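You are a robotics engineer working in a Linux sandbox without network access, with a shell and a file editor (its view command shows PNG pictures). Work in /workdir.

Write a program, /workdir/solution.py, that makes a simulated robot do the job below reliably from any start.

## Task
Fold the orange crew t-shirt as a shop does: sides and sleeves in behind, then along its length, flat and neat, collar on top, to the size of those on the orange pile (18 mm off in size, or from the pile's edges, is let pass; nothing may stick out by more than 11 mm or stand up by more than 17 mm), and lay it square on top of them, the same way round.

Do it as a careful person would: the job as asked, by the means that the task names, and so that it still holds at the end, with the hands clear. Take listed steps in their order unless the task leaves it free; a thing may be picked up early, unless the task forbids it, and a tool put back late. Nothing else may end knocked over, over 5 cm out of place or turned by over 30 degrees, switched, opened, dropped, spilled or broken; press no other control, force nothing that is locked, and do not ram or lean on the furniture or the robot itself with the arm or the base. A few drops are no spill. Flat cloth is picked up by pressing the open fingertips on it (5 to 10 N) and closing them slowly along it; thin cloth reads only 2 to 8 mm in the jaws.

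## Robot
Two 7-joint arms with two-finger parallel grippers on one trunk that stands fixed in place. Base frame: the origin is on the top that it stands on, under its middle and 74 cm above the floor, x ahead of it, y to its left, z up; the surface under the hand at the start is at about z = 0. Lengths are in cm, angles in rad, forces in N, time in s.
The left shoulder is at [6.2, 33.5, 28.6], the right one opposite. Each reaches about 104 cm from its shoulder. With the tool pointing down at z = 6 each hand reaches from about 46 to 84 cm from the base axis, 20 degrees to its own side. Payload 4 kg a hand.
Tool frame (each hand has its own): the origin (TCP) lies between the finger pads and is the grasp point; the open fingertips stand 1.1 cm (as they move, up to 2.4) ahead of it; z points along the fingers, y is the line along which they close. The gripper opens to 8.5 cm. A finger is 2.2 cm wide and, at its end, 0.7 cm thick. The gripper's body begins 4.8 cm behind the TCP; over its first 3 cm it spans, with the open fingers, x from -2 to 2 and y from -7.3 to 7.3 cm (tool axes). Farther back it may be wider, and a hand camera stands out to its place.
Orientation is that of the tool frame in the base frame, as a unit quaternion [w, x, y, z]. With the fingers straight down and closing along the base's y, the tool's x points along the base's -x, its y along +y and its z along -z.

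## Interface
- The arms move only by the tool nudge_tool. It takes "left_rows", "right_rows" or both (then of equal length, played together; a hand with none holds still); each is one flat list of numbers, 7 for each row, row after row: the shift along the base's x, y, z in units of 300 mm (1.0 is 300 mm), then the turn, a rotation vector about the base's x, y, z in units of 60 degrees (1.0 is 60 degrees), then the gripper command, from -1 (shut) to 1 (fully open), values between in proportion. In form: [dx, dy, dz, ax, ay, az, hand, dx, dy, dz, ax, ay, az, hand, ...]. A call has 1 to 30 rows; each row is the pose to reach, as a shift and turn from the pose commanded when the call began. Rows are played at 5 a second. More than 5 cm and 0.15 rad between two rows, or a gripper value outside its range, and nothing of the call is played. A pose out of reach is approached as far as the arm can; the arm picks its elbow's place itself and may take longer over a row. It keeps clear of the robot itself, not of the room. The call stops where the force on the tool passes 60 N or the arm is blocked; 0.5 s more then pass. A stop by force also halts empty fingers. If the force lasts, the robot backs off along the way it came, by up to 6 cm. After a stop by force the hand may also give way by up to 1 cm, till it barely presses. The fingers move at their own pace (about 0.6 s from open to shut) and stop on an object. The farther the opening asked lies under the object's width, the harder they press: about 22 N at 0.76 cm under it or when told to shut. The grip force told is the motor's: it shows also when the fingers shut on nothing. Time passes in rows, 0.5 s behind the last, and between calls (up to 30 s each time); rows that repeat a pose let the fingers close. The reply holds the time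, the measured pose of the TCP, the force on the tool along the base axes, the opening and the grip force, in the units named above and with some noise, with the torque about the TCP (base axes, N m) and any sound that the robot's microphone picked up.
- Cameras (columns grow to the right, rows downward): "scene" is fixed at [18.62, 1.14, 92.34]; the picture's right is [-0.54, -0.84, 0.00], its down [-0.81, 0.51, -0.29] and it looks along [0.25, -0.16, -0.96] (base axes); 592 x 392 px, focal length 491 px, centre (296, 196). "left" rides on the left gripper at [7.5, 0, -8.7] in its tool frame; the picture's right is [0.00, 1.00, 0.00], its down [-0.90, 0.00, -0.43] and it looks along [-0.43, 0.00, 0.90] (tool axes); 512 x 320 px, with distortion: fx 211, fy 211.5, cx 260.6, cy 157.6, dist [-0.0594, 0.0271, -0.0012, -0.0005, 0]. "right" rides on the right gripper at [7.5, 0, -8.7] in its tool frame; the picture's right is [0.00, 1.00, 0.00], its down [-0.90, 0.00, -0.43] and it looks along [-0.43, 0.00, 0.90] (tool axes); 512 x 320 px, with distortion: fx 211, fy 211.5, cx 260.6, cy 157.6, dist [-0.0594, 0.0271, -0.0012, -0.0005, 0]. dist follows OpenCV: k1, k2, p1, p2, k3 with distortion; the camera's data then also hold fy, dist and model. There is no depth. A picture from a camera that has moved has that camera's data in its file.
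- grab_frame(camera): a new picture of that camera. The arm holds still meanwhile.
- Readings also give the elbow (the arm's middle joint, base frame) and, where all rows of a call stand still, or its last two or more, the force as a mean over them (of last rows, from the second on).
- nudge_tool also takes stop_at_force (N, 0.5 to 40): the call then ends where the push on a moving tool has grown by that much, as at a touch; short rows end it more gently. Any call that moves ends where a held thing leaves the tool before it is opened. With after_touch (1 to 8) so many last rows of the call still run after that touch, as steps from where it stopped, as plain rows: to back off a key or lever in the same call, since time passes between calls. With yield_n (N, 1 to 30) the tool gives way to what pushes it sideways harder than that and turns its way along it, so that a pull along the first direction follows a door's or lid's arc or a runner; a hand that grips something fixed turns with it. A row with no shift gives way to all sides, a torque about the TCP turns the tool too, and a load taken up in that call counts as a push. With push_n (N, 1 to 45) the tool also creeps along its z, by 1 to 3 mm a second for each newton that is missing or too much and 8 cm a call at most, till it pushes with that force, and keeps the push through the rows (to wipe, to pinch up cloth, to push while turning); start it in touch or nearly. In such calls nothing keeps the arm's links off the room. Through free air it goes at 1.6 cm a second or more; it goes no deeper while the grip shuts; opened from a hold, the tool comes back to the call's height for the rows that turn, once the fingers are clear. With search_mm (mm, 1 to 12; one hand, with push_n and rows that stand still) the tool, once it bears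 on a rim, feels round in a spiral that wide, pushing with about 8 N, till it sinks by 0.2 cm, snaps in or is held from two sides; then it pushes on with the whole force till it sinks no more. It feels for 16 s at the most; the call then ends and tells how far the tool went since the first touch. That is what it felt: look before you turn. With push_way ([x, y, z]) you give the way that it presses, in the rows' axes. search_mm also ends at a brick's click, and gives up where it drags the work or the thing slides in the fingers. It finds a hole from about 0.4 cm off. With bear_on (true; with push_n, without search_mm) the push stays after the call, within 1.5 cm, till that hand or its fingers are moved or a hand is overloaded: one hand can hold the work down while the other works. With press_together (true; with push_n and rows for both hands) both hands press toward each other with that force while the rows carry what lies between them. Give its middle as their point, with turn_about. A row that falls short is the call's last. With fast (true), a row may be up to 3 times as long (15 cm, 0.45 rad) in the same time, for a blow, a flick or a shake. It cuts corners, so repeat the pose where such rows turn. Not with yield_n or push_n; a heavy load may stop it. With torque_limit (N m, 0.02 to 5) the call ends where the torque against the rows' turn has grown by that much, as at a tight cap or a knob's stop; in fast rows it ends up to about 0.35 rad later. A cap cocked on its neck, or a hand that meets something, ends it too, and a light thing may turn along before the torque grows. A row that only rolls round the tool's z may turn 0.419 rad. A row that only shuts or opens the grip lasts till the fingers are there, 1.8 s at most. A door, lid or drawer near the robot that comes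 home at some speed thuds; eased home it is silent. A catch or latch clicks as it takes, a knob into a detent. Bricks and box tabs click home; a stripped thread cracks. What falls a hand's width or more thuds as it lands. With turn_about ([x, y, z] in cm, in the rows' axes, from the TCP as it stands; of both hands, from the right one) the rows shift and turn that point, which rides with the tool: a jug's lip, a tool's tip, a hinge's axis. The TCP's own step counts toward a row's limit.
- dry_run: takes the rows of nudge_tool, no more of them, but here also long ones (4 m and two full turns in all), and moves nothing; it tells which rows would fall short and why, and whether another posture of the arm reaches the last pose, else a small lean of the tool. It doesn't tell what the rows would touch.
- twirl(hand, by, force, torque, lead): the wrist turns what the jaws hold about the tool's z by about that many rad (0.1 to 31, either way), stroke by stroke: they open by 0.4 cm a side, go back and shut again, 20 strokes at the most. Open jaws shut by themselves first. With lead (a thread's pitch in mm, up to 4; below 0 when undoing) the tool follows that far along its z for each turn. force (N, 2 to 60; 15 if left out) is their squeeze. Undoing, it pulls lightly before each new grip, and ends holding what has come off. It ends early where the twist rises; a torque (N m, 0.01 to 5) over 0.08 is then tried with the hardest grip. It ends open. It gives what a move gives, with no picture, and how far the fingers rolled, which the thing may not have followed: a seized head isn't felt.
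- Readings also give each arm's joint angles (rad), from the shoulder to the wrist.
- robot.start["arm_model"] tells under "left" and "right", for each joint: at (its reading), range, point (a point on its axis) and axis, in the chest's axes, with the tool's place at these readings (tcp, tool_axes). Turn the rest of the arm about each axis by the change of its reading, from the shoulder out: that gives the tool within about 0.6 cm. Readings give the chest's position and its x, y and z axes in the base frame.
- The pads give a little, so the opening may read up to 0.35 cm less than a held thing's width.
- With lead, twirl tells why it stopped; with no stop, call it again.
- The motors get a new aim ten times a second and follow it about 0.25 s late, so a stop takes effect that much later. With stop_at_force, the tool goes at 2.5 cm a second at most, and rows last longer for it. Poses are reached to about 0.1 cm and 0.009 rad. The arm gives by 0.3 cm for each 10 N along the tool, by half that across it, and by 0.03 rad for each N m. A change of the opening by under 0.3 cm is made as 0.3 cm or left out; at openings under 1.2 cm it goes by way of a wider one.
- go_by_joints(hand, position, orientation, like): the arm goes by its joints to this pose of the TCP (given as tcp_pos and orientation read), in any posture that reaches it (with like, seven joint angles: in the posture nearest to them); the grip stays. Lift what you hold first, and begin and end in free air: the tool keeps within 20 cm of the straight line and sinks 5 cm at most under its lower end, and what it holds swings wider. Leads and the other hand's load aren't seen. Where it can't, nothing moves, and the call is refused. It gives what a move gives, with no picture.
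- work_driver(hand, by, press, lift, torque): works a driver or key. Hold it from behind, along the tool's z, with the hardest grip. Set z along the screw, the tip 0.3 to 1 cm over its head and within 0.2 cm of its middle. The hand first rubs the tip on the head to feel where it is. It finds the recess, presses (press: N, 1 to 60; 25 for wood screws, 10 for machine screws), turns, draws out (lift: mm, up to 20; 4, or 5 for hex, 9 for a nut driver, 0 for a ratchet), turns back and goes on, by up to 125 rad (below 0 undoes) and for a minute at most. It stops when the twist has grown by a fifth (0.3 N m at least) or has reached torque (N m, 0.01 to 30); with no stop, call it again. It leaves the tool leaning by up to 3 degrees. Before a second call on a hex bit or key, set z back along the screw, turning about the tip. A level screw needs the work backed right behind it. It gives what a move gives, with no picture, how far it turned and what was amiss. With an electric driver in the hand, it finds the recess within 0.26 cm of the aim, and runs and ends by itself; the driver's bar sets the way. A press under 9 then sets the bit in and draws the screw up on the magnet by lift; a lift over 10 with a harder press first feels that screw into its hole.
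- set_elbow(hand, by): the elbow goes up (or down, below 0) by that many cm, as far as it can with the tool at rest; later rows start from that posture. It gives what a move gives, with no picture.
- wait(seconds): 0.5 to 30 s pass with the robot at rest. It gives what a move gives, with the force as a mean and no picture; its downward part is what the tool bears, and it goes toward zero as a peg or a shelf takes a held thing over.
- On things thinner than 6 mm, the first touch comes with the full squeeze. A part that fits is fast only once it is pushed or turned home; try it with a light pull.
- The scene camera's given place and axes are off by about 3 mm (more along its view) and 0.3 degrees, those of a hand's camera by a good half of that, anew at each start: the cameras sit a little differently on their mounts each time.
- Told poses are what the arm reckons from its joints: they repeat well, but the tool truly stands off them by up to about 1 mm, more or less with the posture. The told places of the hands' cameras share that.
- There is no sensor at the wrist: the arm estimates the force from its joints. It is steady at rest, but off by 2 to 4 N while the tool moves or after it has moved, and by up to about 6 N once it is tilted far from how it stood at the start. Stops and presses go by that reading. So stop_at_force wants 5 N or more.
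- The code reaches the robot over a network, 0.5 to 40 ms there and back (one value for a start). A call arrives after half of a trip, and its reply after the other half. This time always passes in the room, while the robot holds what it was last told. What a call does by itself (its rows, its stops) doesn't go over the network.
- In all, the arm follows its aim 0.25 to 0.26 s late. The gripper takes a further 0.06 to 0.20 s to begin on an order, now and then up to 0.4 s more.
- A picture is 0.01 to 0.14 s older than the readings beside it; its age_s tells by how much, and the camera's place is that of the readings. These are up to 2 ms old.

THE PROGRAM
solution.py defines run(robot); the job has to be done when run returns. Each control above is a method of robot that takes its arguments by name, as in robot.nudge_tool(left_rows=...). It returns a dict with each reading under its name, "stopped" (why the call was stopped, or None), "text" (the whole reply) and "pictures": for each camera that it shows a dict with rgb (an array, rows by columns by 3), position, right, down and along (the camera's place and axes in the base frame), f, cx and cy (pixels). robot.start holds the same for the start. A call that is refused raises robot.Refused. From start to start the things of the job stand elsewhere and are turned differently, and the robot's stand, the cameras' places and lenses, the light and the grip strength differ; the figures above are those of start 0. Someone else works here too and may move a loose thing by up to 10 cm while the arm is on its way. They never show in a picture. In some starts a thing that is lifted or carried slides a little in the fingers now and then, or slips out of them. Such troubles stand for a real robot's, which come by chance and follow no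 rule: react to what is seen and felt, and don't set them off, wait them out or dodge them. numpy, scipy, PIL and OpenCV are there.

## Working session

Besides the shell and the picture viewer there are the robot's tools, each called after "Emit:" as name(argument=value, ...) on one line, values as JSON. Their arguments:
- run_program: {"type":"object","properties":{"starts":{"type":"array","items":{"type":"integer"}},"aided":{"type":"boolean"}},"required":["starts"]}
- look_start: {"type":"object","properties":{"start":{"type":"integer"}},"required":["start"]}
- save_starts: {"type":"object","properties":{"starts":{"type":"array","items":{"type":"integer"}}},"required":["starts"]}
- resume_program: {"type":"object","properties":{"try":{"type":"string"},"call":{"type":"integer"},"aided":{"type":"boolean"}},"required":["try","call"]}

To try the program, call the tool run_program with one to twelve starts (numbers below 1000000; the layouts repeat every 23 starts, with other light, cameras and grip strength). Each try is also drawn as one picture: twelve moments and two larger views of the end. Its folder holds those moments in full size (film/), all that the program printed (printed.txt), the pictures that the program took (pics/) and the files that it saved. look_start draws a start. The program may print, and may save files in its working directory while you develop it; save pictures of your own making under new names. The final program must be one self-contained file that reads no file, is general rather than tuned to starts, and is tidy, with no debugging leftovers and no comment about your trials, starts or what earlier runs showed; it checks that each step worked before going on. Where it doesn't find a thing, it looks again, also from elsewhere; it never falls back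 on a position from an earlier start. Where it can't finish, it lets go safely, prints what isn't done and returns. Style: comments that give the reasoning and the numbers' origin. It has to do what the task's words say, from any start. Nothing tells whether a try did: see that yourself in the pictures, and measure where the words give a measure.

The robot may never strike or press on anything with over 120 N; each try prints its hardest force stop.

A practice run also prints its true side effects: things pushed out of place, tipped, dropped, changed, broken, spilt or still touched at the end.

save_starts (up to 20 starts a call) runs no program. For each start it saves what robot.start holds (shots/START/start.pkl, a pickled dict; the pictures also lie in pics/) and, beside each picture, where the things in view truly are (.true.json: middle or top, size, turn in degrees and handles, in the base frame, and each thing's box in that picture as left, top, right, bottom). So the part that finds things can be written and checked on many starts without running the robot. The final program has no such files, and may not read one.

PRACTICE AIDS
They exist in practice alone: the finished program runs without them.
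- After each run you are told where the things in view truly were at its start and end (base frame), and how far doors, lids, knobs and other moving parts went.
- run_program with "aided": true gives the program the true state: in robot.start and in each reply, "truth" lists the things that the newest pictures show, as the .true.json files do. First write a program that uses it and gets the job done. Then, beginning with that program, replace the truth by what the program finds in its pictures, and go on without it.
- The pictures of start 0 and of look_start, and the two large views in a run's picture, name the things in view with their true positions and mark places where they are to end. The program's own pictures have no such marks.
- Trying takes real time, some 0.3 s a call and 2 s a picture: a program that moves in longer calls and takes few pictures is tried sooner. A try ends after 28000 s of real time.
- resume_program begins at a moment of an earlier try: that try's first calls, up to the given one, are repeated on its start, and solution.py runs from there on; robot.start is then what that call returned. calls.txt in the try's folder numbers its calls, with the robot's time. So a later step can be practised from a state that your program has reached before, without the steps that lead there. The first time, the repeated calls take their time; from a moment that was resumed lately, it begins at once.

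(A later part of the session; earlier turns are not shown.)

```bash
cd /workdir; cat src/a_base.py src/b_rig.py
```

```text
import itertools

import cv2
import numpy as np
from scipy import ndimage, optimize
from scipy.spatial.transform import Rotation

HANDS = ("left", "right")
OTHER = {"left": "right", "right": "left"}
UP = np.array([0.0, 0.0, 1.0])
OPEN = 8.5                      # the gripper's full opening


class Trouble(Exception):
    """A step did not work; the shirt is looked at anew."""


# ------------------------------------------------------------------ geometry

def unit(v):
    v = np.asarray(v, float)
    return v / np.maximum(np.linalg.norm(v, axis=-1, keepdims=True), 1e-9)


def norm(v):
    return np.linalg.norm(v, axis=-1)


def dot(a, b):
    return (a * b).sum(-1)


def at(xy, z=0.0):
    """The point over xy at the height z."""
    return np.array([xy[0], xy[1], z], float)


def heading(degrees):
    return np.stack([np.cos(np.radians(degrees)), np.sin(np.radians(degrees))], -1)


def bearing(v):
    return np.degrees(np.arctan2(v[..., 1], v[..., 0]))


def left_of(v):
    return np.stack([-v[..., 1], v[..., 0]], -1)


def wrap(degrees):
    return (degrees + 180.0) % 360.0 - 180.0


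def short(value, wanted):
    """By how much a value falls short of the one wanted."""
    return np.maximum(wanted - value, 0.0)


def turned(v, degrees):
    c, s = heading(degrees)
    return np.asarray(v, float) @ np.array([[c, s], [-s, c]])


class Frame:
    """An origin on the top and two directions; as arrays, many frames at once."""

    def __init__(self, origin, first, second):
        self.origin, self.first, self.second = (np.array(v, float) for v in (origin, first, second))

    def __getitem__(self, i):
        return Frame(self.origin[i], self.first[i], self.second[i])

    def way(self, uv):
        """Directions in the frame as directions on the top."""
        uv = np.asarray(uv, float)
        first, second = (v if uv.ndim == 1 else v[..., None, :] for v in (self.first, self.second))
        return uv[..., :1] * first + uv[..., 1:] * second

    def world(self, uv):
        return self.way(uv) + (self.origin if np.ndim(uv) == 1 else self.origin[..., None, :])

    def local(self, xy):
        return np.stack([dot(xy - self.origin, v) for v in (self.first, self.second)], -1)

    def handedness(self):
        return np.sign(dot(left_of(self.first), self.second))


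def spin(axis, degrees):
    return Rotation.from_rotvec(unit(axis) * np.radians(degrees)).as_matrix()


def turns(axis, angles):
    """Rotation matrices about one unit axis, for an array of angles in rad."""
    k = np.cross(np.eye(3), axis)
    a = np.asarray(angles, float)[..., None, None]
    return np.eye(3) + np.sin(a) * k + (1 - np.cos(a)) * (k @ k)


def turn_between(r0, r1):
    return Rotation.from_matrix(r1 @ np.swapaxes(r0, -1, -2)).as_rotvec()


def tool_down(closing, lean=(0.0, 0.0)):
    """The tool pointing down and closing along a level direction, then leaned:
    the fingers point toward `lean`, by as many degrees as that vector is long."""
    y = at(unit(closing))
    r = np.column_stack([np.cross(y, -UP), y, -UP])
    return spin(np.cross(at(lean), UP), norm(lean)) @ r if norm(lean) > 1e-6 else r


def fingertip(opening):
    """How far the fingertips stand ahead of the TCP. They swing on 5.7 cm links;
    the arc is fitted to the given 1.1 cm (open) and 2.4 cm (shut)."""
    return 1.1 + 5.715 * (np.sqrt(1 - (opening / 11.43 - 0.103) ** 2) - 0.767)


def tips_at(point, r, opening):
    """The TCP that sets the fingertips (2.2 cm wide) down on a point."""
    return point - r[:, 2] * fingertip(opening) + UP * 1.1 * abs(r[2, 0])


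# ---------------------------------------------------------------- kinematics

UPPER_ARM, FOREARM, WRIST_TO_TCP = 42.1, 31.45, 30.95      # from the arm model
CAMERA_PLACE = np.array([7.5, 0.0, -8.7])                   # in the tool frame
CAMERA_PITCH = 25.6             # degrees by which it looks in toward the fingers

# The hand as spheres in the tool frame (x, y, z, radius): fingers, knuckles,
# body, flange, hand camera, and the housing that stands out behind that.
HAND_SPHERES = np.array([
    [0, 1.6, 0.5, 1.6], [0, -1.6, 0.5, 1.6], [0, 3.8, -5.5, 3.0], [0, -3.8, -5.5, 3.0],
    [0, 0, -10.5, 4.3], [0, 0, -17, 4.5], [0, 0, -24, 4.5],
    [7.7, 0, -10, 2.8], [5.5, 2.3, -16.5, 3.0], [5.5, -2.3, -16.5, 3.0]])
ARM_RADII = np.array([5.2] * 4 + [5.2] * 4 + [5.8] + [4.6] * 3 + [5.2])
RADII = np.r_[ARM_RADII, HAND_SPHERES[:, 3]]
N_COLUMN, ELBOW = 4, 8          # the first spheres are the fixed column


class Arm:
    """One arm's kinematics, for many postures at once (rows of seven angles)."""

    def __init__(self, start, hand):
        model = start["arm_model"][hand]
        chest = np.array(start["chest position"])
        self.reading = np.array(model["at"])
        self.low, self.high = np.array(model["range"]).T
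        self.points = np.array(model["point"]) + chest
        self.axes = unit(model["axis"])
        self.tcp = np.array(model["tcp"]) + chest
        self.tool = Rotation.from_matrix(np.array(model["tool_axes"]).T).as_matrix()
        _, self.upright, points, axes = (v[0] for v in self.forward(np.zeros((1, 7))))
        self.shoulder = at(points[0], points[1, 2])
        # Upright, the joints' axes alternate between +-z and +-y.
        self.signs = np.sign(axes[:, 1] + axes[:, 2])

    def forward(self, q):
        """TCP, tool axes, and each joint's point and axis."""
        r, shift = np.tile(np.eye(3), (len(q), 1, 1)), np.zeros((len(q), 3))
        points, axes = [], []
        for i in range(7):
            points.append(r @ self.points[i] + shift)
            axes.append(r @ self.axes[i])
            r = r @ turns(self.axes[i], q[:, i] - self.reading[i])
            shift = points[i] - r @ self.points[i]
        return r @ self.tcp + shift, r @ self.tool, np.stack(points, 1), np.stack(axes, 1)

    def follow(self, q, p, r, steps=2):
        """Least joint motion to a nearby pose: this is how the arm plays rows."""
        for _ in range(steps):
            tcp, tool, points, axes = self.forward(q)
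            error = np.concatenate([(p - tcp) / 100, 0.3 * turn_between(tool, r)], 1)
            jac = np.concatenate([np.cross(axes, tcp[:, None] - points) / 100, 0.3 * axes], 2)
            damped = np.swapaxes(jac, 1, 2) @ jac + 1e-4 * np.eye(6)
            q = q + (jac @ np.linalg.solve(damped, error[..., None]))[..., 0]
            q = np.clip(q, self.low, self.high)
        return q

    def postures(self, p, r, swivel):
        """Elbow-up postures for poses, the elbow swung by `swivel` rad about the
        line from the shoulder to the wrist."""
        def zyz(m):
            return (np.arctan2(m[:, 1, 2], m[:, 0, 2]), np.arccos(np.clip(m[:, 2, 2], -1, 1)),
                    np.arctan2(m[:, 2, 1], -m[:, 2, 0]))

        y = np.array([0.0, 1.0, 0.0])
        line = p - WRIST_TO_TCP * r[:, :, 2] - self.shoulder
        d = np.clip(norm(line), 15.0, UPPER_ARM + FOREARM - 0.1)
        elbow = np.arccos((d ** 2 - UPPER_ARM ** 2 - FOREARM ** 2) / (2 * UPPER_ARM * FOREARM))
        raised = np.arctan2(FOREARM * np.sin(elbow), UPPER_ARM + FOREARM * np.cos(elbow))
        pitch = np.arccos(unit(line)[:, 2]) - raised
        upper = (Rotation.from_rotvec(unit(line) * swivel[:, None]).as_matrix()
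                 @ turns(UP, np.arctan2(line[:, 1], line[:, 0])) @ turns(y, pitch))
        a, b, c = zyz(upper)
        back = np.abs(c) > np.pi / 2            # the same posture with less twist
        first = np.c_[a + np.pi * back, np.where(back, -b, b), c + np.pi * back]
        wrist = zyz(np.swapaxes(upper @ turns(y, elbow), 1, 2) @ r @ self.upright.T)
        q = np.c_[first, elbow, np.column_stack(wrist)] * self.signs
        return self.follow((q + np.pi) % (2 * np.pi) - np.pi, p, r, 3)

    def spheres(self, q):
        """Centres of the spheres (see RADII) that stand for the arm and hand."""
        tcp, tool, points, _ = self.forward(q)
        shoulder, elbow, wrist = points[:, 1], points[:, 3], points[:, 5]
        arm = [self.shoulder * [1, 1, f] + 0 * tcp for f in (0.1, 0.4, 0.7, 1.0)]
        arm += [shoulder + (elbow - shoulder) * f for f in (0.2, 0.4, 0.6, 0.8, 1.0)]
        arm += [elbow + (wrist - elbow) * f for f in (0.25, 0.5, 0.75, 1.0)]
        hand = tcp[:, None] + HAND_SPHERES[:, :3] @ np.swapaxes(tool, 1, 2)
        return np.concatenate([np.stack(arm, 1), hand], 1)

    def outward(self, xy):
        return unit(np.asarray(xy)[:2] - self.shoulder[:2])

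    def easy_lean(self, p, wish=(0.0, 0.0), way=None, limit=90.0):
        """The lean of the tool (a vector as in tool_down) nearest to `wish` with which
        the arm is at ease at p: elbow neither stretched nor shut nor behind the
        shoulder, wrist not bent to its stop. It departs from `wish` by `limit`
        degrees at most, along `way` (else toward or away from the shoulder)."""
        change = np.arange(-limit, limit + 1, 2.0)
        leans = wish + change[:, None] * (self.outward(p) if way is None else way)
        size = np.radians(norm(leans))
        pointing = np.c_[unit(leans) * np.sin(size)[:, None], -np.cos(size)]
        line = p - WRIST_TO_TCP * pointing - self.shoulder
        d = norm(line)
        elbow = np.arccos(np.clip((d ** 2 - UPPER_ARM ** 2 - FOREARM ** 2)
                                  / (2 * UPPER_ARM * FOREARM), -1, 1))
        out = unit(line[:, :2])
        pitch = np.arctan2((line[:, :2] * self.outward(p)).sum(1), line[:, 2]) - np.arctan2(
            FOREARM * np.sin(elbow), UPPER_ARM + FOREARM * np.cos(elbow))
        forearm = np.c_[out * np.sin(pitch + elbow)[:, None], np.cos(pitch + elbow)]
        wrist = np.arccos(np.clip((forearm * pointing).sum(1), -1, 1))
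        cost = (np.radians(np.abs(change)) + short(70, d) + short(d, 31)
                + 20 * short(1.8, wrist) + 5 * short(pitch, 0))
        return leans[np.argmin(cost)]


# -------------------------------------------------------------------- motion

ROW_SHIFT, ROW_TURN = 4.8, 0.14     # just under a row's limits (5 cm, 0.15 rad)
SWIVELS = np.array([0.0, 0.3, -0.3, 0.6, -0.6, 0.9, -0.9])


class Plan:
    """For each hand that takes part: its poses, the posture to begin in, and a note
    on which of its ways was picked."""

    def __init__(self, cost, poses, postures, notes):
        self.cost, self.poses, self.postures, self.notes = cost, poses, postures, notes

    def leg(self, k):
        return {h: poses[k] for h, poses in self.poses.items()}


class Rig:
    """The two arms: checks moves on the model, then plays them."""

    def __init__(self, robot):
        self.robot = robot
        self.reply = robot.start
        self.arms = {h: Arm(robot.start, h) for h in HANDS}
        self.walls = []             # (normal, offset): the room is where normal . xy < offset
        self.aim = {h: self.pose(h) for h in HANDS}
        self.grip = {h: OPEN for h in HANDS}

    # Readings

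    def pose(self, hand):
        w, x, y, z = self.reply[hand + "_orientation"]
        return np.array(self.reply[hand + "_tcp_pos"]), Rotation.from_quat([x, y, z, w]).as_matrix()

    def joints(self, hand):
        return np.array([self.reply[hand + "_joint angles"]])

    def spheres(self, hand):
        return self.arms[hand].spheres(self.joints(hand))

    def force(self, hand):
        return np.array(self.reply[hand + "_wrist_force"])

    def opening(self, hand):
        return self.reply[hand + "_opening"]

    # Checking moves. Costs under 1 are comfort; from 1 on a move is not made.

    def strain(self, hand, q, spheres):
        """Cost of postures: joints near their stops, links near the walls, the top or
        the camera mast's foot, the hand near its own column."""
        arm = self.arms[hand]
        margin = np.minimum(q - arm.low, arm.high - q)
        cost = (short(margin, 0.2) / 0.15).max(1) ** 2
        moving, radii = spheres[:, N_COLUMN:], RADII[N_COLUMN:]
        for normal, offset in self.walls:
            gap = offset - moving[..., :2] @ normal - radii
            cost += (short(gap.min(1), 8.0) / 5.0) ** 2
        gap = spheres[:, len(ARM_RADII) + 4:, 2] - HAND_SPHERES[4:, 3]      # all but the fingers
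        cost += (short(gap.min(1), 4.5) / 2.5) ** 2
        # The mast's foot stands on the base axis: 6 cm in radius, 15 cm high.
        gap = norm(moving - np.clip(moving, [-20, 0, 0], [0, 0, 12])) - radii - 6.0
        cost += (short(gap.min(1), 4.0) / 3.0) ** 2
        hand_part = spheres[:, len(ARM_RADII):]
        gap = (norm(hand_part[:, :, None] - spheres[:, None, :N_COLUMN + 2])
               - HAND_SPHERES[:, 3, None] - RADII[:N_COLUMN + 2])
        cost += (short(gap.min((1, 2)), 5.0) / 3.0) ** 2
        return cost

    @staticmethod
    def crowding(a, b):
        """Cost of the two arms' nearness; they are to stay 2 cm apart."""
        gap = norm(a[:, :, None] - b[:, None]) - RADII[:, None] - RADII
        return (short(gap.min((1, 2)), 7.0) / 5.0) ** 2

    def trial(self, hand, ways, start=None):
        """Play one hand's ways, each (price, poses, note), on the model, from every
        elbow place (or from the posture `start`). Returns the playable ones, best
        first, as (cost, way, first posture, spheres at each pose)."""
        if not ways:
            return []
        arm, swivels = self.arms[hand], SWIVELS if start is None else SWIVELS[:1]
        p, r = (np.repeat([[pose[i] for pose in way[1]] for way in ways], len(swivels), 0) for i in (0, 1))
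        swivel = np.tile(swivels, len(ways))
        first = q = arm.postures(p[:, 0], r[:, 0], swivel) if start is None else np.repeat(start, len(p), 0)
        worst, track = np.zeros(len(p)), []
        for k in range(p.shape[1]):
            j = max(k - 1, 0)
            shift, turn = p[:, k] - p[:, j], turn_between(r[:, j], r[:, k])
            # Steps of 15 cm or 0.5 rad are short enough for the linear model.
            parts = int(max(norm(shift).max() / 15, norm(turn).max() / 0.5)) + 1
            for f in np.arange(1, parts + 1) / parts:
                goal = p[:, j] + shift * f
                q = arm.follow(q, goal, Rotation.from_rotvec(turn * f).as_matrix() @ r[:, j], 3)
                spheres = arm.spheres(q)
                missed = short(0.3, norm(arm.forward(q)[0] - goal)) * 3
                worst = np.maximum(worst, self.strain(hand, q, spheres) + missed)
                if worst.min() >= 1:
                    return []
            track.append(spheres)
        cost = worst + 0.1 * swivel ** 2 + np.repeat([way[0] for way in ways], len(swivels))
        cost = np.where(worst < 1, cost + 0.02 * np.abs(first - self.joints(hand)).max(1), np.inf)
        rank = cost.reshape(len(ways), -1).argsort(1).argsort(1).ravel()    # of each way, the three best
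        track = np.stack(track, 1)
        return [(cost[i], ways[i // len(swivels)], first[i], track[i])
                for i in np.argsort(cost) if worst[i] < 1 and rank[i] < 3]

    def rehearse(self, ways, breadth=24):
        """The best plan from ways for one hand or both, or None."""
        tried = {}
        for h in ways:
            tried[h] = self.trial(h, ways[h])[:breadth]
            if not tried[h]:
                return None
        best, least = None, np.inf
        for picks in itertools.product(*tried.values()):
            cost = sum(pick[0] for pick in picks)
            if cost < least and len(picks) == 2:
                near = self.crowding(picks[0][3], picks[1][3]).max()
                cost += near if near < 1 else np.inf
            if cost < least:
                best, least = dict(zip(ways, picks)), cost
        if best is None:
            return None
        return Plan(least, {h: v[1][1] for h, v in best.items()}, {h: v[2] for h, v in best.items()},
                    {h: v[1][2] for h, v in best.items()})

    def choose(self, prices, build, traits=None, later=None, tries=150):
        """Rehearse candidates, the cheapest first; build(i) gives one's ways, later(i)
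        the cost of what follows it. Those whose traits are like a tried one's are
        put back. Returns the index and the plan of the best."""
        found, order = None, np.array(prices, float)
        while tries > 0 and order.min() < (found[1].cost - 0.05 if found else 12.0):
            i = order.argmin()
            order[i], tries = np.inf, tries - 1
            if traits is not None:
                order += 0.15 * (norm(traits - traits[i]) < 1)
            plan = self.rehearse(build(i))
            if plan and (found is None or plan.cost + prices[i] < found[1].cost):
                plan.cost += prices[i] + (later(i) if later else 0.0)
                if found is None or plan.cost < found[1].cost:
                    found = (i, plan)
                if plan.cost < prices[i] + 3:
                    tries = min(tries, 20)
        if found is None:
            raise Trouble("the arms do not reach")
        return found

    def reach(self, hand, xy, way=None, z=2.0, wish=0.0, limit=36.0):
        """A rough price for a hand at xy, z. Its wrist should be 31 to 69 cm from the
        shoulder; for that the tool may lean along `way` (else as it likes), best by
        `wish` degrees. The columns and the mast's foot want 18 cm."""
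        shoulder = self.arms[hand].shoulder
        line = xy - shoulder[:2]
        ahead = norm(line) if way is None else dot(line, way)
        lean = np.linspace(-limit, limit, 13)
        back, up = WRIST_TO_TCP * heading(lean).T[::-1]
        d = np.sqrt(dot(line, line)[..., None] - 2 * ahead[..., None] * back + back ** 2 + (z + up - shoulder[2]) ** 2)
        price = (short(d, 31) / 4) ** 2 + (short(69, d) / 3.5) ** 2 + ((lean - wish) / 70) ** 2
        return (price.min(-1) + (short(norm(line), 18) / 6) ** 2 + (short(np.hypot(norm(xy), z), 19) / 6) ** 2
                + (short(norm(xy - self.arms[OTHER[hand]].shoulder[:2]), 18) / 4) ** 2)

    def tangle(self, places):
        """A rough price for both hands at once: seen from above, the arms should stay
        20 cm apart and not cross."""
        gaps, crossed = [], True
        for hand, side in zip(HANDS, (1, -1)):
            own, other = (places[h] - self.arms[hand].shoulder[:2] for h in (hand, OTHER[hand]))
            gaps.append(norm(other - own * np.clip(dot(other, own) / dot(own, own), 0, 1)[..., None]))
            crossed = crossed & (side * dot(other, left_of(own)) > 0)
        return (short(np.minimum(*gaps) * np.where(crossed, -1, 1), 20) / 13) ** 2

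    # Playing moves

    def play(self, *legs, **options):
        """Straight legs, one after the other. A leg maps a hand to (place, axes,
        opening), where None or nothing keeps a value; "step" shortens its rows and
        "rows" is their least number. Returns why the arms stopped early, or None."""
        hands = [h for h in HANDS if any(h in leg for leg in legs)]
        now = {h: (*self.aim[h], self.grip[h]) for h in hands}
        path = []
        for leg in legs:
            new = {h: tuple(old if value is None else value for value, old
                            in zip((*leg.get(h, ()), None, None, None), now[h])) for h in hands}
            turn = {h: turn_between(now[h][1], new[h][1]) for h in hands}
            size = 3 if options.get("fast") else 1
            n = max(max(norm(new[h][0] - now[h][0]) / leg.get("step", ROW_SHIFT * size),
                        norm(turn[h]) / (ROW_TURN * size)) for h in hands)
            n = max(int(np.ceil(n)), leg.get("rows", 1))
            for f in np.arange(1, n + 1) / n:
                path.append({h: (now[h][0] + (new[h][0] - now[h][0]) * f,
                                 Rotation.from_rotvec(turn[h] * f).as_matrix() @ now[h][1],
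                                 now[h][2] + (new[h][2] - now[h][2]) * f) for h in hands})
            now = new
        for i in range(0, len(path), 30):
            part = path[i:i + 30]
            rows = {h + "_rows": [float(v) for p, r, w in (row[h] for row in part) for v in (
                *((p - self.aim[h][0]) / 30), *(turn_between(self.aim[h][1], r) / (np.pi / 3)),
                np.clip(2 * w / OPEN - 1, -1, 1))] for h in hands}
            self.reply = self.robot.nudge_tool(**rows, **options)
            stopped = self.reply["stopped"]
            for h in hands:
                p, r, self.grip[h] = part[-1][h]
                self.aim[h] = (p, r)
                if norm(self.pose(h)[0] - p) > 2.0 or norm(turn_between(self.pose(h)[1], r)) > 0.12:
                    stopped = stopped or "the pose was not reached"
            if stopped:
                self.aim = {h: self.pose(h) for h in HANDS}
                return stopped
        return None

    def withdraw(self, *legs):
        """Move hands that are meant to be empty: cloth leaving them is no fault."""
        for leg in legs:
            stopped = self.play(leg)
            if stopped and "left the tool" in stopped:
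                stopped = self.play(leg)
            if stopped:
                raise Trouble(stopped)

    def move(self, *legs, **options):
        stopped = self.play(*legs, **options)
        if stopped:
            raise Trouble(stopped)

    def swing(self, hand, q):
        """Take an empty hand to a posture by its joints."""
        p, r = (v[0] for v in self.arms[hand].forward(q[None])[:2])
        x, y, z, w = Rotation.from_matrix(r).as_quat()
        try:
            self.reply = self.robot.go_by_joints(
                hand=hand, position=p.tolist(), orientation=[w, x, y, z], like=q.tolist())
        except self.robot.Refused as why:
            raise Trouble(str(why))
        self.aim[hand] = (p, r)
        if self.reply["stopped"] or norm(self.pose(hand)[0] - p) > 1.5:
            self.aim[hand] = self.pose(hand)
            raise Trouble(self.reply["stopped"] or "the posture was not reached")

    def way_cost(self, hand, q0, q1, other):
        """Cost of the joints' straight way past the other arm's spheres."""
        q = q0 + (q1 - q0) * np.linspace(0, 1, 13)[1:, None]
        spheres = self.arms[hand].spheres(q)
        low = short((spheres[:, N_COLUMN:, 2] - RADII[N_COLUMN:]).min(1), 6.0) / 2
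        return (self.strain(hand, q, spheres) + self.crowding(spheres, other) + low).max()

    def rests(self, hand):
        """Postures in which a hand is out of the way, on its own side."""
        arm = self.arms[hand]
        side = np.sign(arm.shoulder[1])
        poses = []
        for azimuth, height in itertools.product((0, 20, -15, 45, 70), (35, 50)):
            out = heading(side * azimuth)
            p = at(arm.shoulder[:2] + 42 * out, height)
            poses.append((p, tool_down(-left_of(out), arm.easy_lean(p))))
        p, r = (np.array(v) for v in zip(*poses))
        return arm.postures(p, r, np.zeros(len(p)))

    def take_up(self, postures):
        """Bring the empty hands into postures, one after the other and if need be
        by way of a rest, so that neither meets the other."""
        now = {h: self.joints(h)[0] for h in HANDS}
        routes = [[(h, postures[h]) for h in order] for order in itertools.permutations(postures)]
        routes += [[(h, q)] + route for route in list(routes) for h in HANDS for q in self.rests(h)]

        def cost(route):
            q, total = dict(now), 0.05 * len(route)
            for h, goal in route:
                total += self.way_cost(h, q[h], goal, self.arms[OTHER[h]].spheres(q[OTHER[h]][None]))
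                q[h] = goal
            return total

        direct = min(routes[:len(postures)], key=cost)
        for h, goal in direct if cost(direct) < 0.6 else min(routes, key=cost):
            if np.abs(goal - self.joints(h)[0]).max() > 0.01:
                self.swing(h, goal)

    def make_room(self, hand, q, poses):
        """A posture for the other hand that is clear of this one's coming poses."""
        arm, track = self.arms[hand], [q[None]]
        for (p0, r0), (p1, r1) in zip(poses, poses[1:]):
            for f in (0.25, 0.5, 0.75, 1.0):
                r = Rotation.from_rotvec(turn_between(r0, r1) * f).as_matrix() @ r0
                track.append(arm.follow(track[-1], (p0 + (p1 - p0) * f)[None], r[None], 3))
        swept = arm.spheres(np.concatenate(track))
        other = OTHER[hand]
        options = np.concatenate([self.joints(other), self.rests(other)])
        spheres = self.arms[other].spheres(options)
        cost = [self.crowding(swept, s[None]).max() for s in spheres]
        cost = cost + self.strain(other, options, spheres) + 0.002 * np.arange(len(options))
        return options[np.argmin(cost)]

    def begin(self, plan):
        """Take up a plan's first poses; a hand without a part makes room."""
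        postures = dict(plan.postures)
        if len(postures) == 1:
            (hand, poses), = plan.poses.items()
            postures[OTHER[hand]] = self.make_room(hand, postures[hand], poses)
        self.take_up(postures)

    def raise_elbows(self):
        """An elbow that is swung far out may be near a wall; straight up it is not."""
        for h, arm in self.arms.items():
            p, r = self.pose(h)
            top = arm.spheres(arm.postures(p[None], r[None], np.zeros(1)))[0, ELBOW, 2]
            if top - self.reply[h + "_elbow"][2] > 3:
                self.reply = self.robot.set_elbow(hand=h, by=float(top - self.reply[h + "_elbow"][2] - 1))

    def picture(self, camera):
        pic = dict(self.robot.grab_frame(camera=camera)["pictures"][camera])
        return Picture(pic, camera, {h: self.spheres(h)[0] for h in HANDS})
```

```bash
cd /workdir; cat src/c_see.py src/d_bench.py src/e_shirt.py
```

```text
# -------------------------------------------------------------------- seeing

CELL = 0.25                         # cm for each cell of a top view

# The log of red over green does not change with shade. Over the bare top's, the
# cloth's is higher by 0.43 and the floor's by up to 0.18; the print's is lower.
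CLOTH_RED = 0.43

# Where a hand's own open fingers show in its camera (pixels), with a margin.
OWN_FINGERS = np.array([(0, 262), (45, 243), (118, 228), (160, 182), (196, 182), (198, 228),
                        (180, 290), (342, 290), (324, 228), (326, 182), (362, 182), (404, 228),
                        (477, 243), (512, 256), (512, 320), (0, 320)])


class Picture:
    """A camera's picture, with the parts that show the robot masked out."""

    def __init__(self, data, camera, spheres):
        self.data, self.camera, self.rgb = data, camera, data["rgb"]
        self.eye = np.array(data["position"], float)
        logs = np.log(cv2.GaussianBlur(self.rgb.astype(np.float32), (0, 0), 0.7) + 4)
        self.redness = logs[..., 0] - logs[..., 1]
        self.yellowness = logs[..., 1] - logs[..., 2]
        self.clear = np.ones(self.redness.shape, np.uint8)
        if camera in HANDS:
            cv2.fillPoly(self.clear, [OWN_FINGERS], 0)
        ball = unit([v for v in itertools.product((-1, 0, 1), repeat=3) if any(v)])
        for hand, centres in spheres.items():
            count = len(ARM_RADII) if hand == camera else len(RADII)
            for i in range(count):
                pair = [i, max(i - 1, 0)] if i < len(ARM_RADII) else [i]
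                self.clear[self.covered(np.concatenate([centres[k] + ball * (RADII[k] + 1.2) for k in pair]))] = 0

    def covered(self, points):
        """The pixels that the hull of some points covers."""
        u, v = self.project(points)
        pixels, mask = np.c_[u, v][u > -9000], np.zeros(self.clear.shape, np.uint8)
        if len(pixels) > 2:
            cv2.fillConvexPoly(mask, cv2.convexHull(np.round(pixels).astype(np.int32)), 1)
        return mask > 0

    def project(self, points):
        """Pixel columns and rows of points; far outside for those not in front."""
        c = self.data
        d = np.asarray(points, float) - self.eye
        depth = d @ np.array(c["along"])
        x, y = (d @ np.array(c[axis]) / np.maximum(depth, 1e-3) for axis in ("right", "down"))
        r2 = x * x + y * y
        bad = (depth < 1.0) | (r2 > 4.0)
        k1, k2, p1, p2, k3 = c.get("dist", [0.0] * 5)
        r2 = np.minimum(r2, 4.0)
        k = 1 + r2 * (k1 + r2 * (k2 + r2 * k3))
        u = c["f"] * (x * k + 2 * p1 * x * y + p2 * (r2 + 2 * x * x)) + c["cx"]
        v = c.get("fy", c["f"]) * (y * k + p1 * (r2 + 2 * y * y) + 2 * p2 * x * y) + c["cy"]
        return np.where(bad, -1e4, u).astype(np.float32), np.where(bad, -1e4, v).astype(np.float32)

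    def sample(self, points, *layers):
        """Whether a 2-D array of points is seen, and the layers' values there."""
        u, v = self.project(points)
        rows, columns = self.clear.shape
        seen = (u > 1) & (u < columns - 2) & (v > 1) & (v < rows - 2)
        seen &= cv2.remap(self.clear, u, v, cv2.INTER_NEAREST) > 0
        return (seen, *(cv2.remap(layer, u, v, cv2.INTER_LINEAR) for layer in layers))

    def coarseness(self, points):
        """How many cm of a level plane go on one pixel at these points."""
        d = points - self.eye
        return np.abs(d @ np.array(self.data["along"])) ** 1.5 / np.sqrt(np.abs(d[..., 2])) / self.data["f"]


class Grid:
    """Cells on a level plane: rows go along x, columns along y."""

    def __init__(self, low, high, cell=CELL):
        self.low, self.cell = np.array(low, float), cell
        self.xy = np.stack(np.meshgrid(*(np.arange(a, b, cell) for a, b in zip(low, high)),
                                       indexing="ij"), -1)
        self.shape = self.xy.shape[:2]

    def points(self, z):
        return np.concatenate([self.xy, np.full((*self.shape, 1), z)], -1)

    def read(self, layer, xy, order=1):
        index = (np.asarray(xy) - self.low) / self.cell
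        return ndimage.map_coordinates(layer, np.moveaxis(index.reshape(-1, 2), -1, 0), np.float32,
                                       order=order, mode="nearest").reshape(index.shape[:-1])

    def depth(self, mask):
        """Signed distance to a mask's rim in cm, positive inside."""
        inside, outside = (cv2.distanceTransform(m.astype(np.uint8), cv2.DIST_L2, 5) for m in (mask, ~mask))
        return np.clip(np.where(mask, inside - 0.5, 0.5 - outside) * self.cell, -200, 200)

    def disc(self, radius):
        n = 2 * int(round(radius / self.cell)) + 1
        return cv2.getStructuringElement(cv2.MORPH_ELLIPSE, (n, n))

    def morph(self, mask, operation, radius):
        return cv2.morphologyEx(mask.astype(np.uint8), operation, self.disc(radius)) > 0

    def piece(self, mask, xy):
        """The connected part of a mask that lies nearest to a point."""
        labels = ndimage.label(mask)[0]
        return labels == labels.flat[np.where(mask, norm(self.xy - xy), np.inf).argmin()]

    def outline(self, mask):
        contours = cv2.findContours(mask.astype(np.uint8), cv2.RETR_EXTERNAL, cv2.CHAIN_APPROX_NONE)[0]
        return np.concatenate(contours)[:, 0, ::-1] * self.cell + self.low


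class TopView:
    """Pictures laid together on a level plane: which cells are known, which show
    cloth, and how much print. `ignore` gives the corners of a thing to leave out."""

    def __init__(self, pictures, bench, centre, half, z, ignore=None, cell=CELL):
        self.pictures, self.z = pictures, z
        self.grid = grid = Grid(centre - half, centre + half, cell)
        points = grid.points(z)
        reds, coarse = [], []
        for pic in pictures:
            seen, red = pic.sample(points, pic.redness)
            if ignore is not None:
                seen &= pic.sample(points, pic.covered(ignore).astype(np.float32))[1] < 0.5
            reds.append(red - bench.wood_colour(pic)[0])
            # A slanting view is as bad as a coarse one: it shifts whatever stands up.
            slant = norm(points[..., :2] - pic.eye[:2]) / (pic.eye[2] - z)
            unsure = 0.0 if pic.camera in HANDS else 0.15       # the scene camera is the worse mounted
            coarse.append(np.where(seen, pic.coarseness(points) + 0.25 * slant + unsure, np.inf))
        reds, coarse = np.array(reds), np.array(coarse)
        best = coarse.min(0)
        self.known = np.isfinite(best)
        # Cloth is where all good views show it; that drops the sides of raised folds.
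        self.red = np.where(self.known, np.where(coarse <= 1.25 * best, reds, np.inf).min(0), 0.0)
        self.on_top = bench.depth(grid.xy) > 0
        self.orange = grid.morph(self.red > CLOTH_RED * np.where(self.on_top, 0.5, 0.7), cv2.MORPH_OPEN, 0.5)
        # The print makes holes and notches in the orange, none over 2.5 cm wide.
        self.cloth = ndimage.binary_fill_holes(grid.morph(self.orange, cv2.MORPH_CLOSE, 1.3)) & self.known
        sharpest = np.take_along_axis(reds, coarse.argmin(0)[None], 0)[0]
        inner = grid.morph(self.cloth, cv2.MORPH_ERODE, 1.0)
        self.print = np.clip((0.7 - sharpest / CLOTH_RED) / 0.5, 0, 1) * inner


def view_ways(arm, target, height, long_way=None):
    """Ways (as in Rig.trial) for the hand's camera to have the target in the middle
    of the picture's clear upper part (15 degrees over its axis), from as nearly
    straight above as may be and with `long_way` across the picture."""
    out = arm.outward(target)
    ups = heading(bearing(out) + np.array([0, 30, -30, 60, -60]))
    if long_way is not None:
        ups = heading(bearing(long_way) + np.array([90, -90, 70, -70, 110, -110]))
    ways = []
    for up, back, aside in itertools.product(ups, (0, 8, -8, 16, -16, 26, 38), (0, 10, -10, 20, -20)):
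        eye = at(target - out * back + left_of(out) * aside, height)
        sight = unit(at(target) - eye)
        right = unit(np.cross(sight, at(up)))
        z = spin(right, CAMERA_PITCH - 15) @ sight
        r = np.column_stack([np.cross(right, z), right, z])
        skew = 0 if long_way is None else abs(up @ long_way)
        ways.append(((back ** 2 + aside ** 2) / 800 + 0.5 * skew, [(eye - r @ CAMERA_PLACE, r)], None))
    return ways


# ----------------------------------------------------------------- the bench

class Slab(Frame):
    """A folded shirt: its middle, the direction from its collar to its fold, its
    length and width, and the height of its top."""

    def __init__(self, centre, along, size, top):
        super().__init__(centre, along, left_of(along))
        self.centre, self.along, self.size, self.top = self.origin, self.first, np.array(size), top

    def distance(self, xy):
        """How far points lie outside the rectangle; negative inside."""
        d = np.abs(self.local(xy)) - self.size / 2
        return norm(np.maximum(d, 0)) + np.minimum(d.max(-1), 0)

    def corners(self, margin=0.0):
        return self.world(np.array([(1, 1), (1, -1), (-1, -1), (-1, 1)]) * (self.size / 2 + margin))

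    def box(self, margin):
        return np.array([at(xy, z) for xy in self.corners(margin) for z in (0.0, self.top)])


class Bench:
    """What is known of the top that the robot stands on: its front edge, the walls
    round it, what stands on it, and the pile."""

    def __init__(self, rig):
        self.rig, self.pile = rig, None
        self.grid = Grid((-50, -100), (120, 130), 1.0)
        self.bare = np.zeros(self.grid.shape, bool)
        self.seen = np.zeros(self.grid.shape, bool)
        self.steps = []
        self.columns = np.array([arm.shoulder[:2] for arm in rig.arms.values()])
        self.start_spheres = np.concatenate([rig.spheres(h)[0] for h in HANDS])
        self.colours = {}

    def depth(self, xy):
        """Distance in from the front edge."""
        return self.offset - xy @ self.normal

    def wood_colour(self, pic):
        """The bare top's redness and yellowness in a picture; where too little of it
        shows, those last seen by that camera."""
        seen, red, yellow = pic.sample(self.grid.points(0), pic.redness, pic.yellowness)
        seen &= (self.depth(self.grid.xy) > 2) & (self.depth(self.grid.xy) < 65)
        if pic.camera in self.colours:
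            known = self.colours[pic.camera]
            seen &= (np.abs(red - known[0]) < 0.15) & (yellow > known[1] - 0.15)
        if seen.sum() > 150:
            self.colours[pic.camera] = np.median(red[seen]), np.median(yellow[seen])
        return self.colours.get(pic.camera, (0.22, 0.34))      # the usual figures for this wood

    def find_edge(self, pictures):
        """The front edge is the longest straight line with the redder floor beyond it."""
        grid = Grid((-20, -90), (110, 110), 0.5)
        for pic in pictures:
            seen, red = pic.sample(grid.points(0), pic.redness)
            plain = ndimage.binary_erosion(seen & (np.abs(red - np.median(red[seen])) < 0.3), iterations=4)
            slope = np.stack([ndimage.gaussian_filter(red, 1.5, order=o) for o in ((1, 0), (0, 1))], -1) / grid.cell
            steep = plain & (norm(slope) > 0.02)
            self.steps.append(np.c_[grid.xy[steep], slope[steep]])
        steps = np.concatenate(self.steps)
        xy, slope, lines = steps[:, :2], steps[:, 2:], []
        for normal in heading(np.arange(-85, 85, 0.5)):
            votes = np.clip(slope @ normal, -0.08, 0.08) * (np.abs(unit(slope) @ normal) > 0.9)
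            bins = np.arange(0, 90, 0.25) + (self.columns @ normal).max()
            tally = ndimage.gaussian_filter1d(np.histogram(xy @ normal, bins, weights=votes)[0], 2)
            lines.append((tally.max(), bins[tally.argmax()] + 0.125, normal))
        _, self.offset, self.normal = max(lines, key=lambda line: line[0])
        self.along = left_of(self.normal)

    def learn(self, pictures):
        """Add pictures to the map of the top."""
        grid = self.grid
        on_top = self.depth(grid.xy) > 0
        for pic in pictures:
            seen, red, yellow = pic.sample(grid.points(0), pic.redness, pic.yellowness)
            red, yellow = (layer - wood for layer, wood in zip((red, yellow), self.wood_colour(pic)))
            # Walls and things are greyer or bluer than wood; cloth lies on wood.
            cloth = ndimage.binary_fill_holes(grid.morph(seen & (red > 0.1), cv2.MORPH_CLOSE, 2))
            bare = seen & on_top & (((np.abs(red) < 0.1) & (yellow > -0.09)) | cloth)
            self.bare |= grid.morph(bare, cv2.MORPH_OPEN, 2)
            self.seen |= seen & on_top
        # A wall is taken to stand just behind the farthest bare top seen that way, or
        # behind the arms as they stood at first, and 13 cm or more from a shoulder.
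        self.rig.walls = []
        taken = grid.morph(self.seen & ~grid.morph(self.bare, cv2.MORPH_CLOSE, 2), cv2.MORPH_OPEN, 2)
        for normal in (-self.normal, self.along, -self.along):
            offset = max(np.sort(grid.xy[self.bare] @ normal)[-40] - 1, (self.columns @ normal).max() + 13,
                         (self.start_spheres[:, :2] @ normal + np.tile(RADII, 2)).max() + 2)
            self.rig.walls.append((normal, offset))
            taken |= grid.xy @ normal > offset
        for foot in (*self.columns, (0.0, 0.0)):
            taken |= norm(grid.xy - foot) < 6.0
        self.clearance = grid.depth(~taken)

    def clear(self, xy):
        """Distance from whatever stands on the top, the pile apart."""
        return self.grid.read(self.clearance, xy)

    def room(self, xy):
        """Distance from anything that is not bare top."""
        room = np.minimum(self.depth(xy), self.clear(xy))
        return room if self.pile is None else np.minimum(room, self.pile.distance(xy))

    def cramp(self, xy):
        """A price for cloth that lies on points (the last axis but one). Lying partly
        on the pile or hanging over the edge is less bad than meeting a column; with
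        a quarter over the edge it may slide to the floor."""
        over = np.clip(-self.depth(xy) / 3, 0, 1).mean(-1)
        return (short(self.clear(xy), 1.0).max(-1) / 5 + 3 * (self.clear(xy) < 0).mean(-1)
                + over + (over / 0.22) ** 4 + 3 * np.clip(1 - self.pile.distance(xy) / 2, 0, 1).mean(-1))


# A shirt of the pile as it shows from above, in its own axes: its size, and the
# print's bar and emblem as (from, to, half width).
SLAB_SIZE = np.array([23.6, 21.0])
SLAB_PRINT = ((7.0, 9.3, 6.0, 1.0), (-1.2, 6.1, 3.7, 0.45))


def print_pattern(uv):
    """How much print a folded shirt shows at points of its own."""
    return sum(share * np.clip(np.minimum(np.minimum(uv[..., 0] - a, b - uv[..., 0]),
                                          half - np.abs(uv[..., 1])) + 0.5, 0, 1)
               for a, b, half, share in SLAB_PRINT)


def find_slab(view, near=None, within=np.inf):
    """The place in a view that looks most like a folded shirt, and how much so
    (1 at best): cloth within the rectangle, none round it, the print in its place."""
    grid, step = view.grid, int(round(1.0 / view.grid.cell))
    cloth, printed = (cv2.blur(layer.astype(np.float32), (step, step))[::step, ::step]
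                      for layer in (view.known * (2.0 * view.cloth - 1), view.print))
    xy = grid.xy[::step, ::step]
    kernel = Grid((-20, -20), (21, 21), 1.0).xy
    allowed = np.ones(cloth.shape, bool) if near is None else norm(xy - near) < within
    best = (-np.inf, None)
    for along in heading(np.arange(0, 360, 6)):
        slab = Slab((0, 0), along, SLAB_SIZE, view.z)
        d, pattern = slab.distance(kernel), print_pattern(slab.local(kernel))
        inside, ring = d < -0.5, (d > 0.5) & (d < 3)
        shape = 0.3 * inside / inside.sum() - 0.2 * ring / ring.sum()
        pattern = (pattern - pattern[inside].mean()) * inside
        score = sum(cv2.filter2D(layer, -1, weights.astype(np.float32), borderType=cv2.BORDER_CONSTANT)
                    for layer, weights in ((cloth, shape), (printed, 0.5 * pattern / (pattern ** 2).sum())))
        k = np.unravel_index(np.where(allowed, score, -np.inf).argmax(), score.shape)
        if score[k] > best[0]:
            best = (score[k], Slab(xy[k], along, SLAB_SIZE, view.z))
    return best[1], best[0]


def fit_slab(view, slab):
    """Fit the rectangle to the cloth's outline: its sides give the direction, and
    the outer tenth of the outline on each side gives that side's place."""
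    body = view.grid.morph(view.orange | (slab.distance(view.grid.xy) < -2.5), cv2.MORPH_OPEN, 0.5)
    rim = view.grid.outline(view.grid.piece(body, slab.centre))
    rim = rim[(np.abs(slab.distance(rim)) < 3.5) & (view.grid.read(view.grid.depth(view.known), rim) > 1)]
    for _ in range(3):
        uv = slab.local(rim)
        slopes, bounds = [], np.zeros((2, 2))
        for axis, sign in itertools.product((0, 1), (-1, 1)):
            side = uv[(sign * uv[:, axis] > slab.size[axis] / 2 - 3.5)
                      & (np.abs(uv[:, 1 - axis]) < slab.size[1 - axis] / 2 - 3)]
            if len(side) < 6 / view.grid.cell:
                bounds[axis, (sign + 1) // 2] = np.nan
                continue
            bounds[axis, (sign + 1) // 2] = sign * (np.percentile(sign * side[:, axis], 90) + view.grid.cell / 2)
            if (axis, sign) != (0, -1):             # the collar's end is not straight
                slopes.append(np.polyfit(side[:, 1 - axis], side[:, axis], 1)[0] * (1 if axis else -1))
        for axis in (0, 1):                         # a hidden side is taken from its opposite
            low, high = bounds[axis]
            if np.isnan(low) or np.isnan(high):
                middle = np.nan_to_num(np.fmax(low + slab.size[axis] / 2, high - slab.size[axis] / 2))
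                bounds[axis] = middle + slab.size[axis] * np.array([-0.5, 0.5])
        along = turned(slab.along, np.degrees(np.mean(slopes)) if slopes else 0.0)
        slab = Slab(slab.world(bounds.mean(1)), along, bounds[:, 1] - bounds[:, 0], slab.top)
    return slab


def print_height(pictures, slab):
    """The height at which two pictures from different places agree on the print."""
    uv = Grid((-3, -8), (11, 8)).xy
    heights, agreement = np.arange(1.0, 12.0, 0.2), []
    for z in heights:
        points = np.concatenate([slab.world(uv), np.full((*uv.shape[:2], 1), z)], -1)
        (seen_a, a), (seen_b, b) = (pic.sample(points, pic.redness) for pic in pictures)
        both = seen_a & seen_b
        agreement.append(np.corrcoef(a[both], b[both])[0, 1] if both.mean() > 0.5 else -1)
    return heights[np.argmax(agreement)], max(agreement)


# ----------------------------------------------------------------- the shirt

# The shirt as measured lying flat: u runs from the hem to the collar, v across.
HEM, TIP, NECK = np.array([0.0, 17.7]), np.array([38.4, 26.5]), np.array([47.7, 5.6])
HALF_OUTLINE = np.array([HEM, (31.0, 17.25), (30.8, 21.1), TIP, (43.3, 14.5), NECK, (46.8, 2.5)])
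OUTLINE = np.concatenate([HALF_OUTLINE, HALF_OUTLINE[::-1] * [1, -1]])
MIRROR = np.array([1.0, -1.0])
DIAGONAL = norm(TIP - HEM * MIRROR)
FOLD = 10.4                     # the side folds lie this far from the middle: just inside the pile's width
SHOULDER = np.array([np.interp(FOLD, (5.6, 14.5), (47.7, 43.3)), FOLD])         # where a fold meets the outline
ONE_FOLDED = np.concatenate([[(0.0, FOLD), SHOULDER], OUTLINE[5:]])
STRIP = np.concatenate([[(0.0, FOLD), SHOULDER], OUTLINE[5:9], [SHOULDER * MIRROR, (0.0, -FOLD)]])


def inside(polygon, points):
    """Signed distance of points to a polygon's rim, positive inside."""
    contour = polygon.astype(np.float32)
    return np.array([cv2.pointPolygonTest(contour, (float(x), float(y)), True)
                     for x, y in points.reshape(-1, 2)]).reshape(points.shape[:-1])


def spread_over(polygon, step=6.0):
    """Points evenly over a polygon, with its corners."""
    points = Grid(polygon.min(0) + 1, polygon.max(0), step).xy.reshape(-1, 2)
    return np.concatenate([points[inside(polygon, points) > 0], polygon])


def shirt_in(frames, first, second):
    """The shirt's own frame, where it trails behind two held points of its +v side."""
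    t = unit(first - second)
    own = Frame((first + second) / 2, t, -left_of(t))
    return Frame(frames.world(own.local(np.zeros(2))), *(frames.way(np.array([own.first[k], own.second[k]])) for k in (0, 1)))


class Cloth:
    """The shirt in a view: its cells, and those points of its outline that are a
    true edge on the bare top, each with the way that points out of the cloth."""

    def __init__(self, view, bench):
        self.view, grid = view, view.grid
        cloth = view.cloth & (bench.depth(grid.xy) > -4)
        by_pile = bench.pile.distance(grid.xy)
        # Cloth on both sides of the pile may be one piece that lies across it.
        labels, count = ndimage.label(cloth | (~view.known & (by_pile < 5)))
        areas = np.bincount(labels[cloth], minlength=count + 1) * grid.cell ** 2
        self.area = areas.max()
        if self.area < 100:             # even a tight heap covers twice that
            raise Trouble("the shirt is not in sight")
        self.mask = cloth & (labels == areas.argmax())
        self.mask &= grid.morph(grid.morph(self.mask, cv2.MORPH_OPEN, 1.0), cv2.MORPH_DILATE, 4.0)
        self.centre = grid.xy[self.mask].mean(0)
        self.depth = grid.depth(self.mask)
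        self.sure = view.known & (bench.depth(grid.xy) > 0.5)
        self.sure[[0, -1]] = self.sure[:, [0, -1]] = False
        rim = grid.outline(self.mask)
        true_edge = grid.read(grid.depth(self.sure), rim) > 0.7
        cut_off = ~true_edge & (bench.depth(rim) > 2) & (bench.pile.distance(rim) > 5)
        self.unseen = cut_off.sum() * grid.cell
        self.rim = rim[true_edge]
        # Within 5 cm of an edge point: where the cloth's weight lies, and its share,
        # which is a half on a straight edge and less at a corner.
        disc = grid.disc(5.0).astype(np.float32)
        share, *middle = (grid.read(cv2.filter2D((self.mask * layer).astype(np.float32), -1, disc / disc.sum()), self.rim)
                          for layer in (1.0, grid.xy[..., 0], grid.xy[..., 1]))
        self.share = share
        self.out = unit(self.rim - np.column_stack(middle) / share[:, None])
        self.print_area = (view.print * self.mask).sum() * grid.cell ** 2
```

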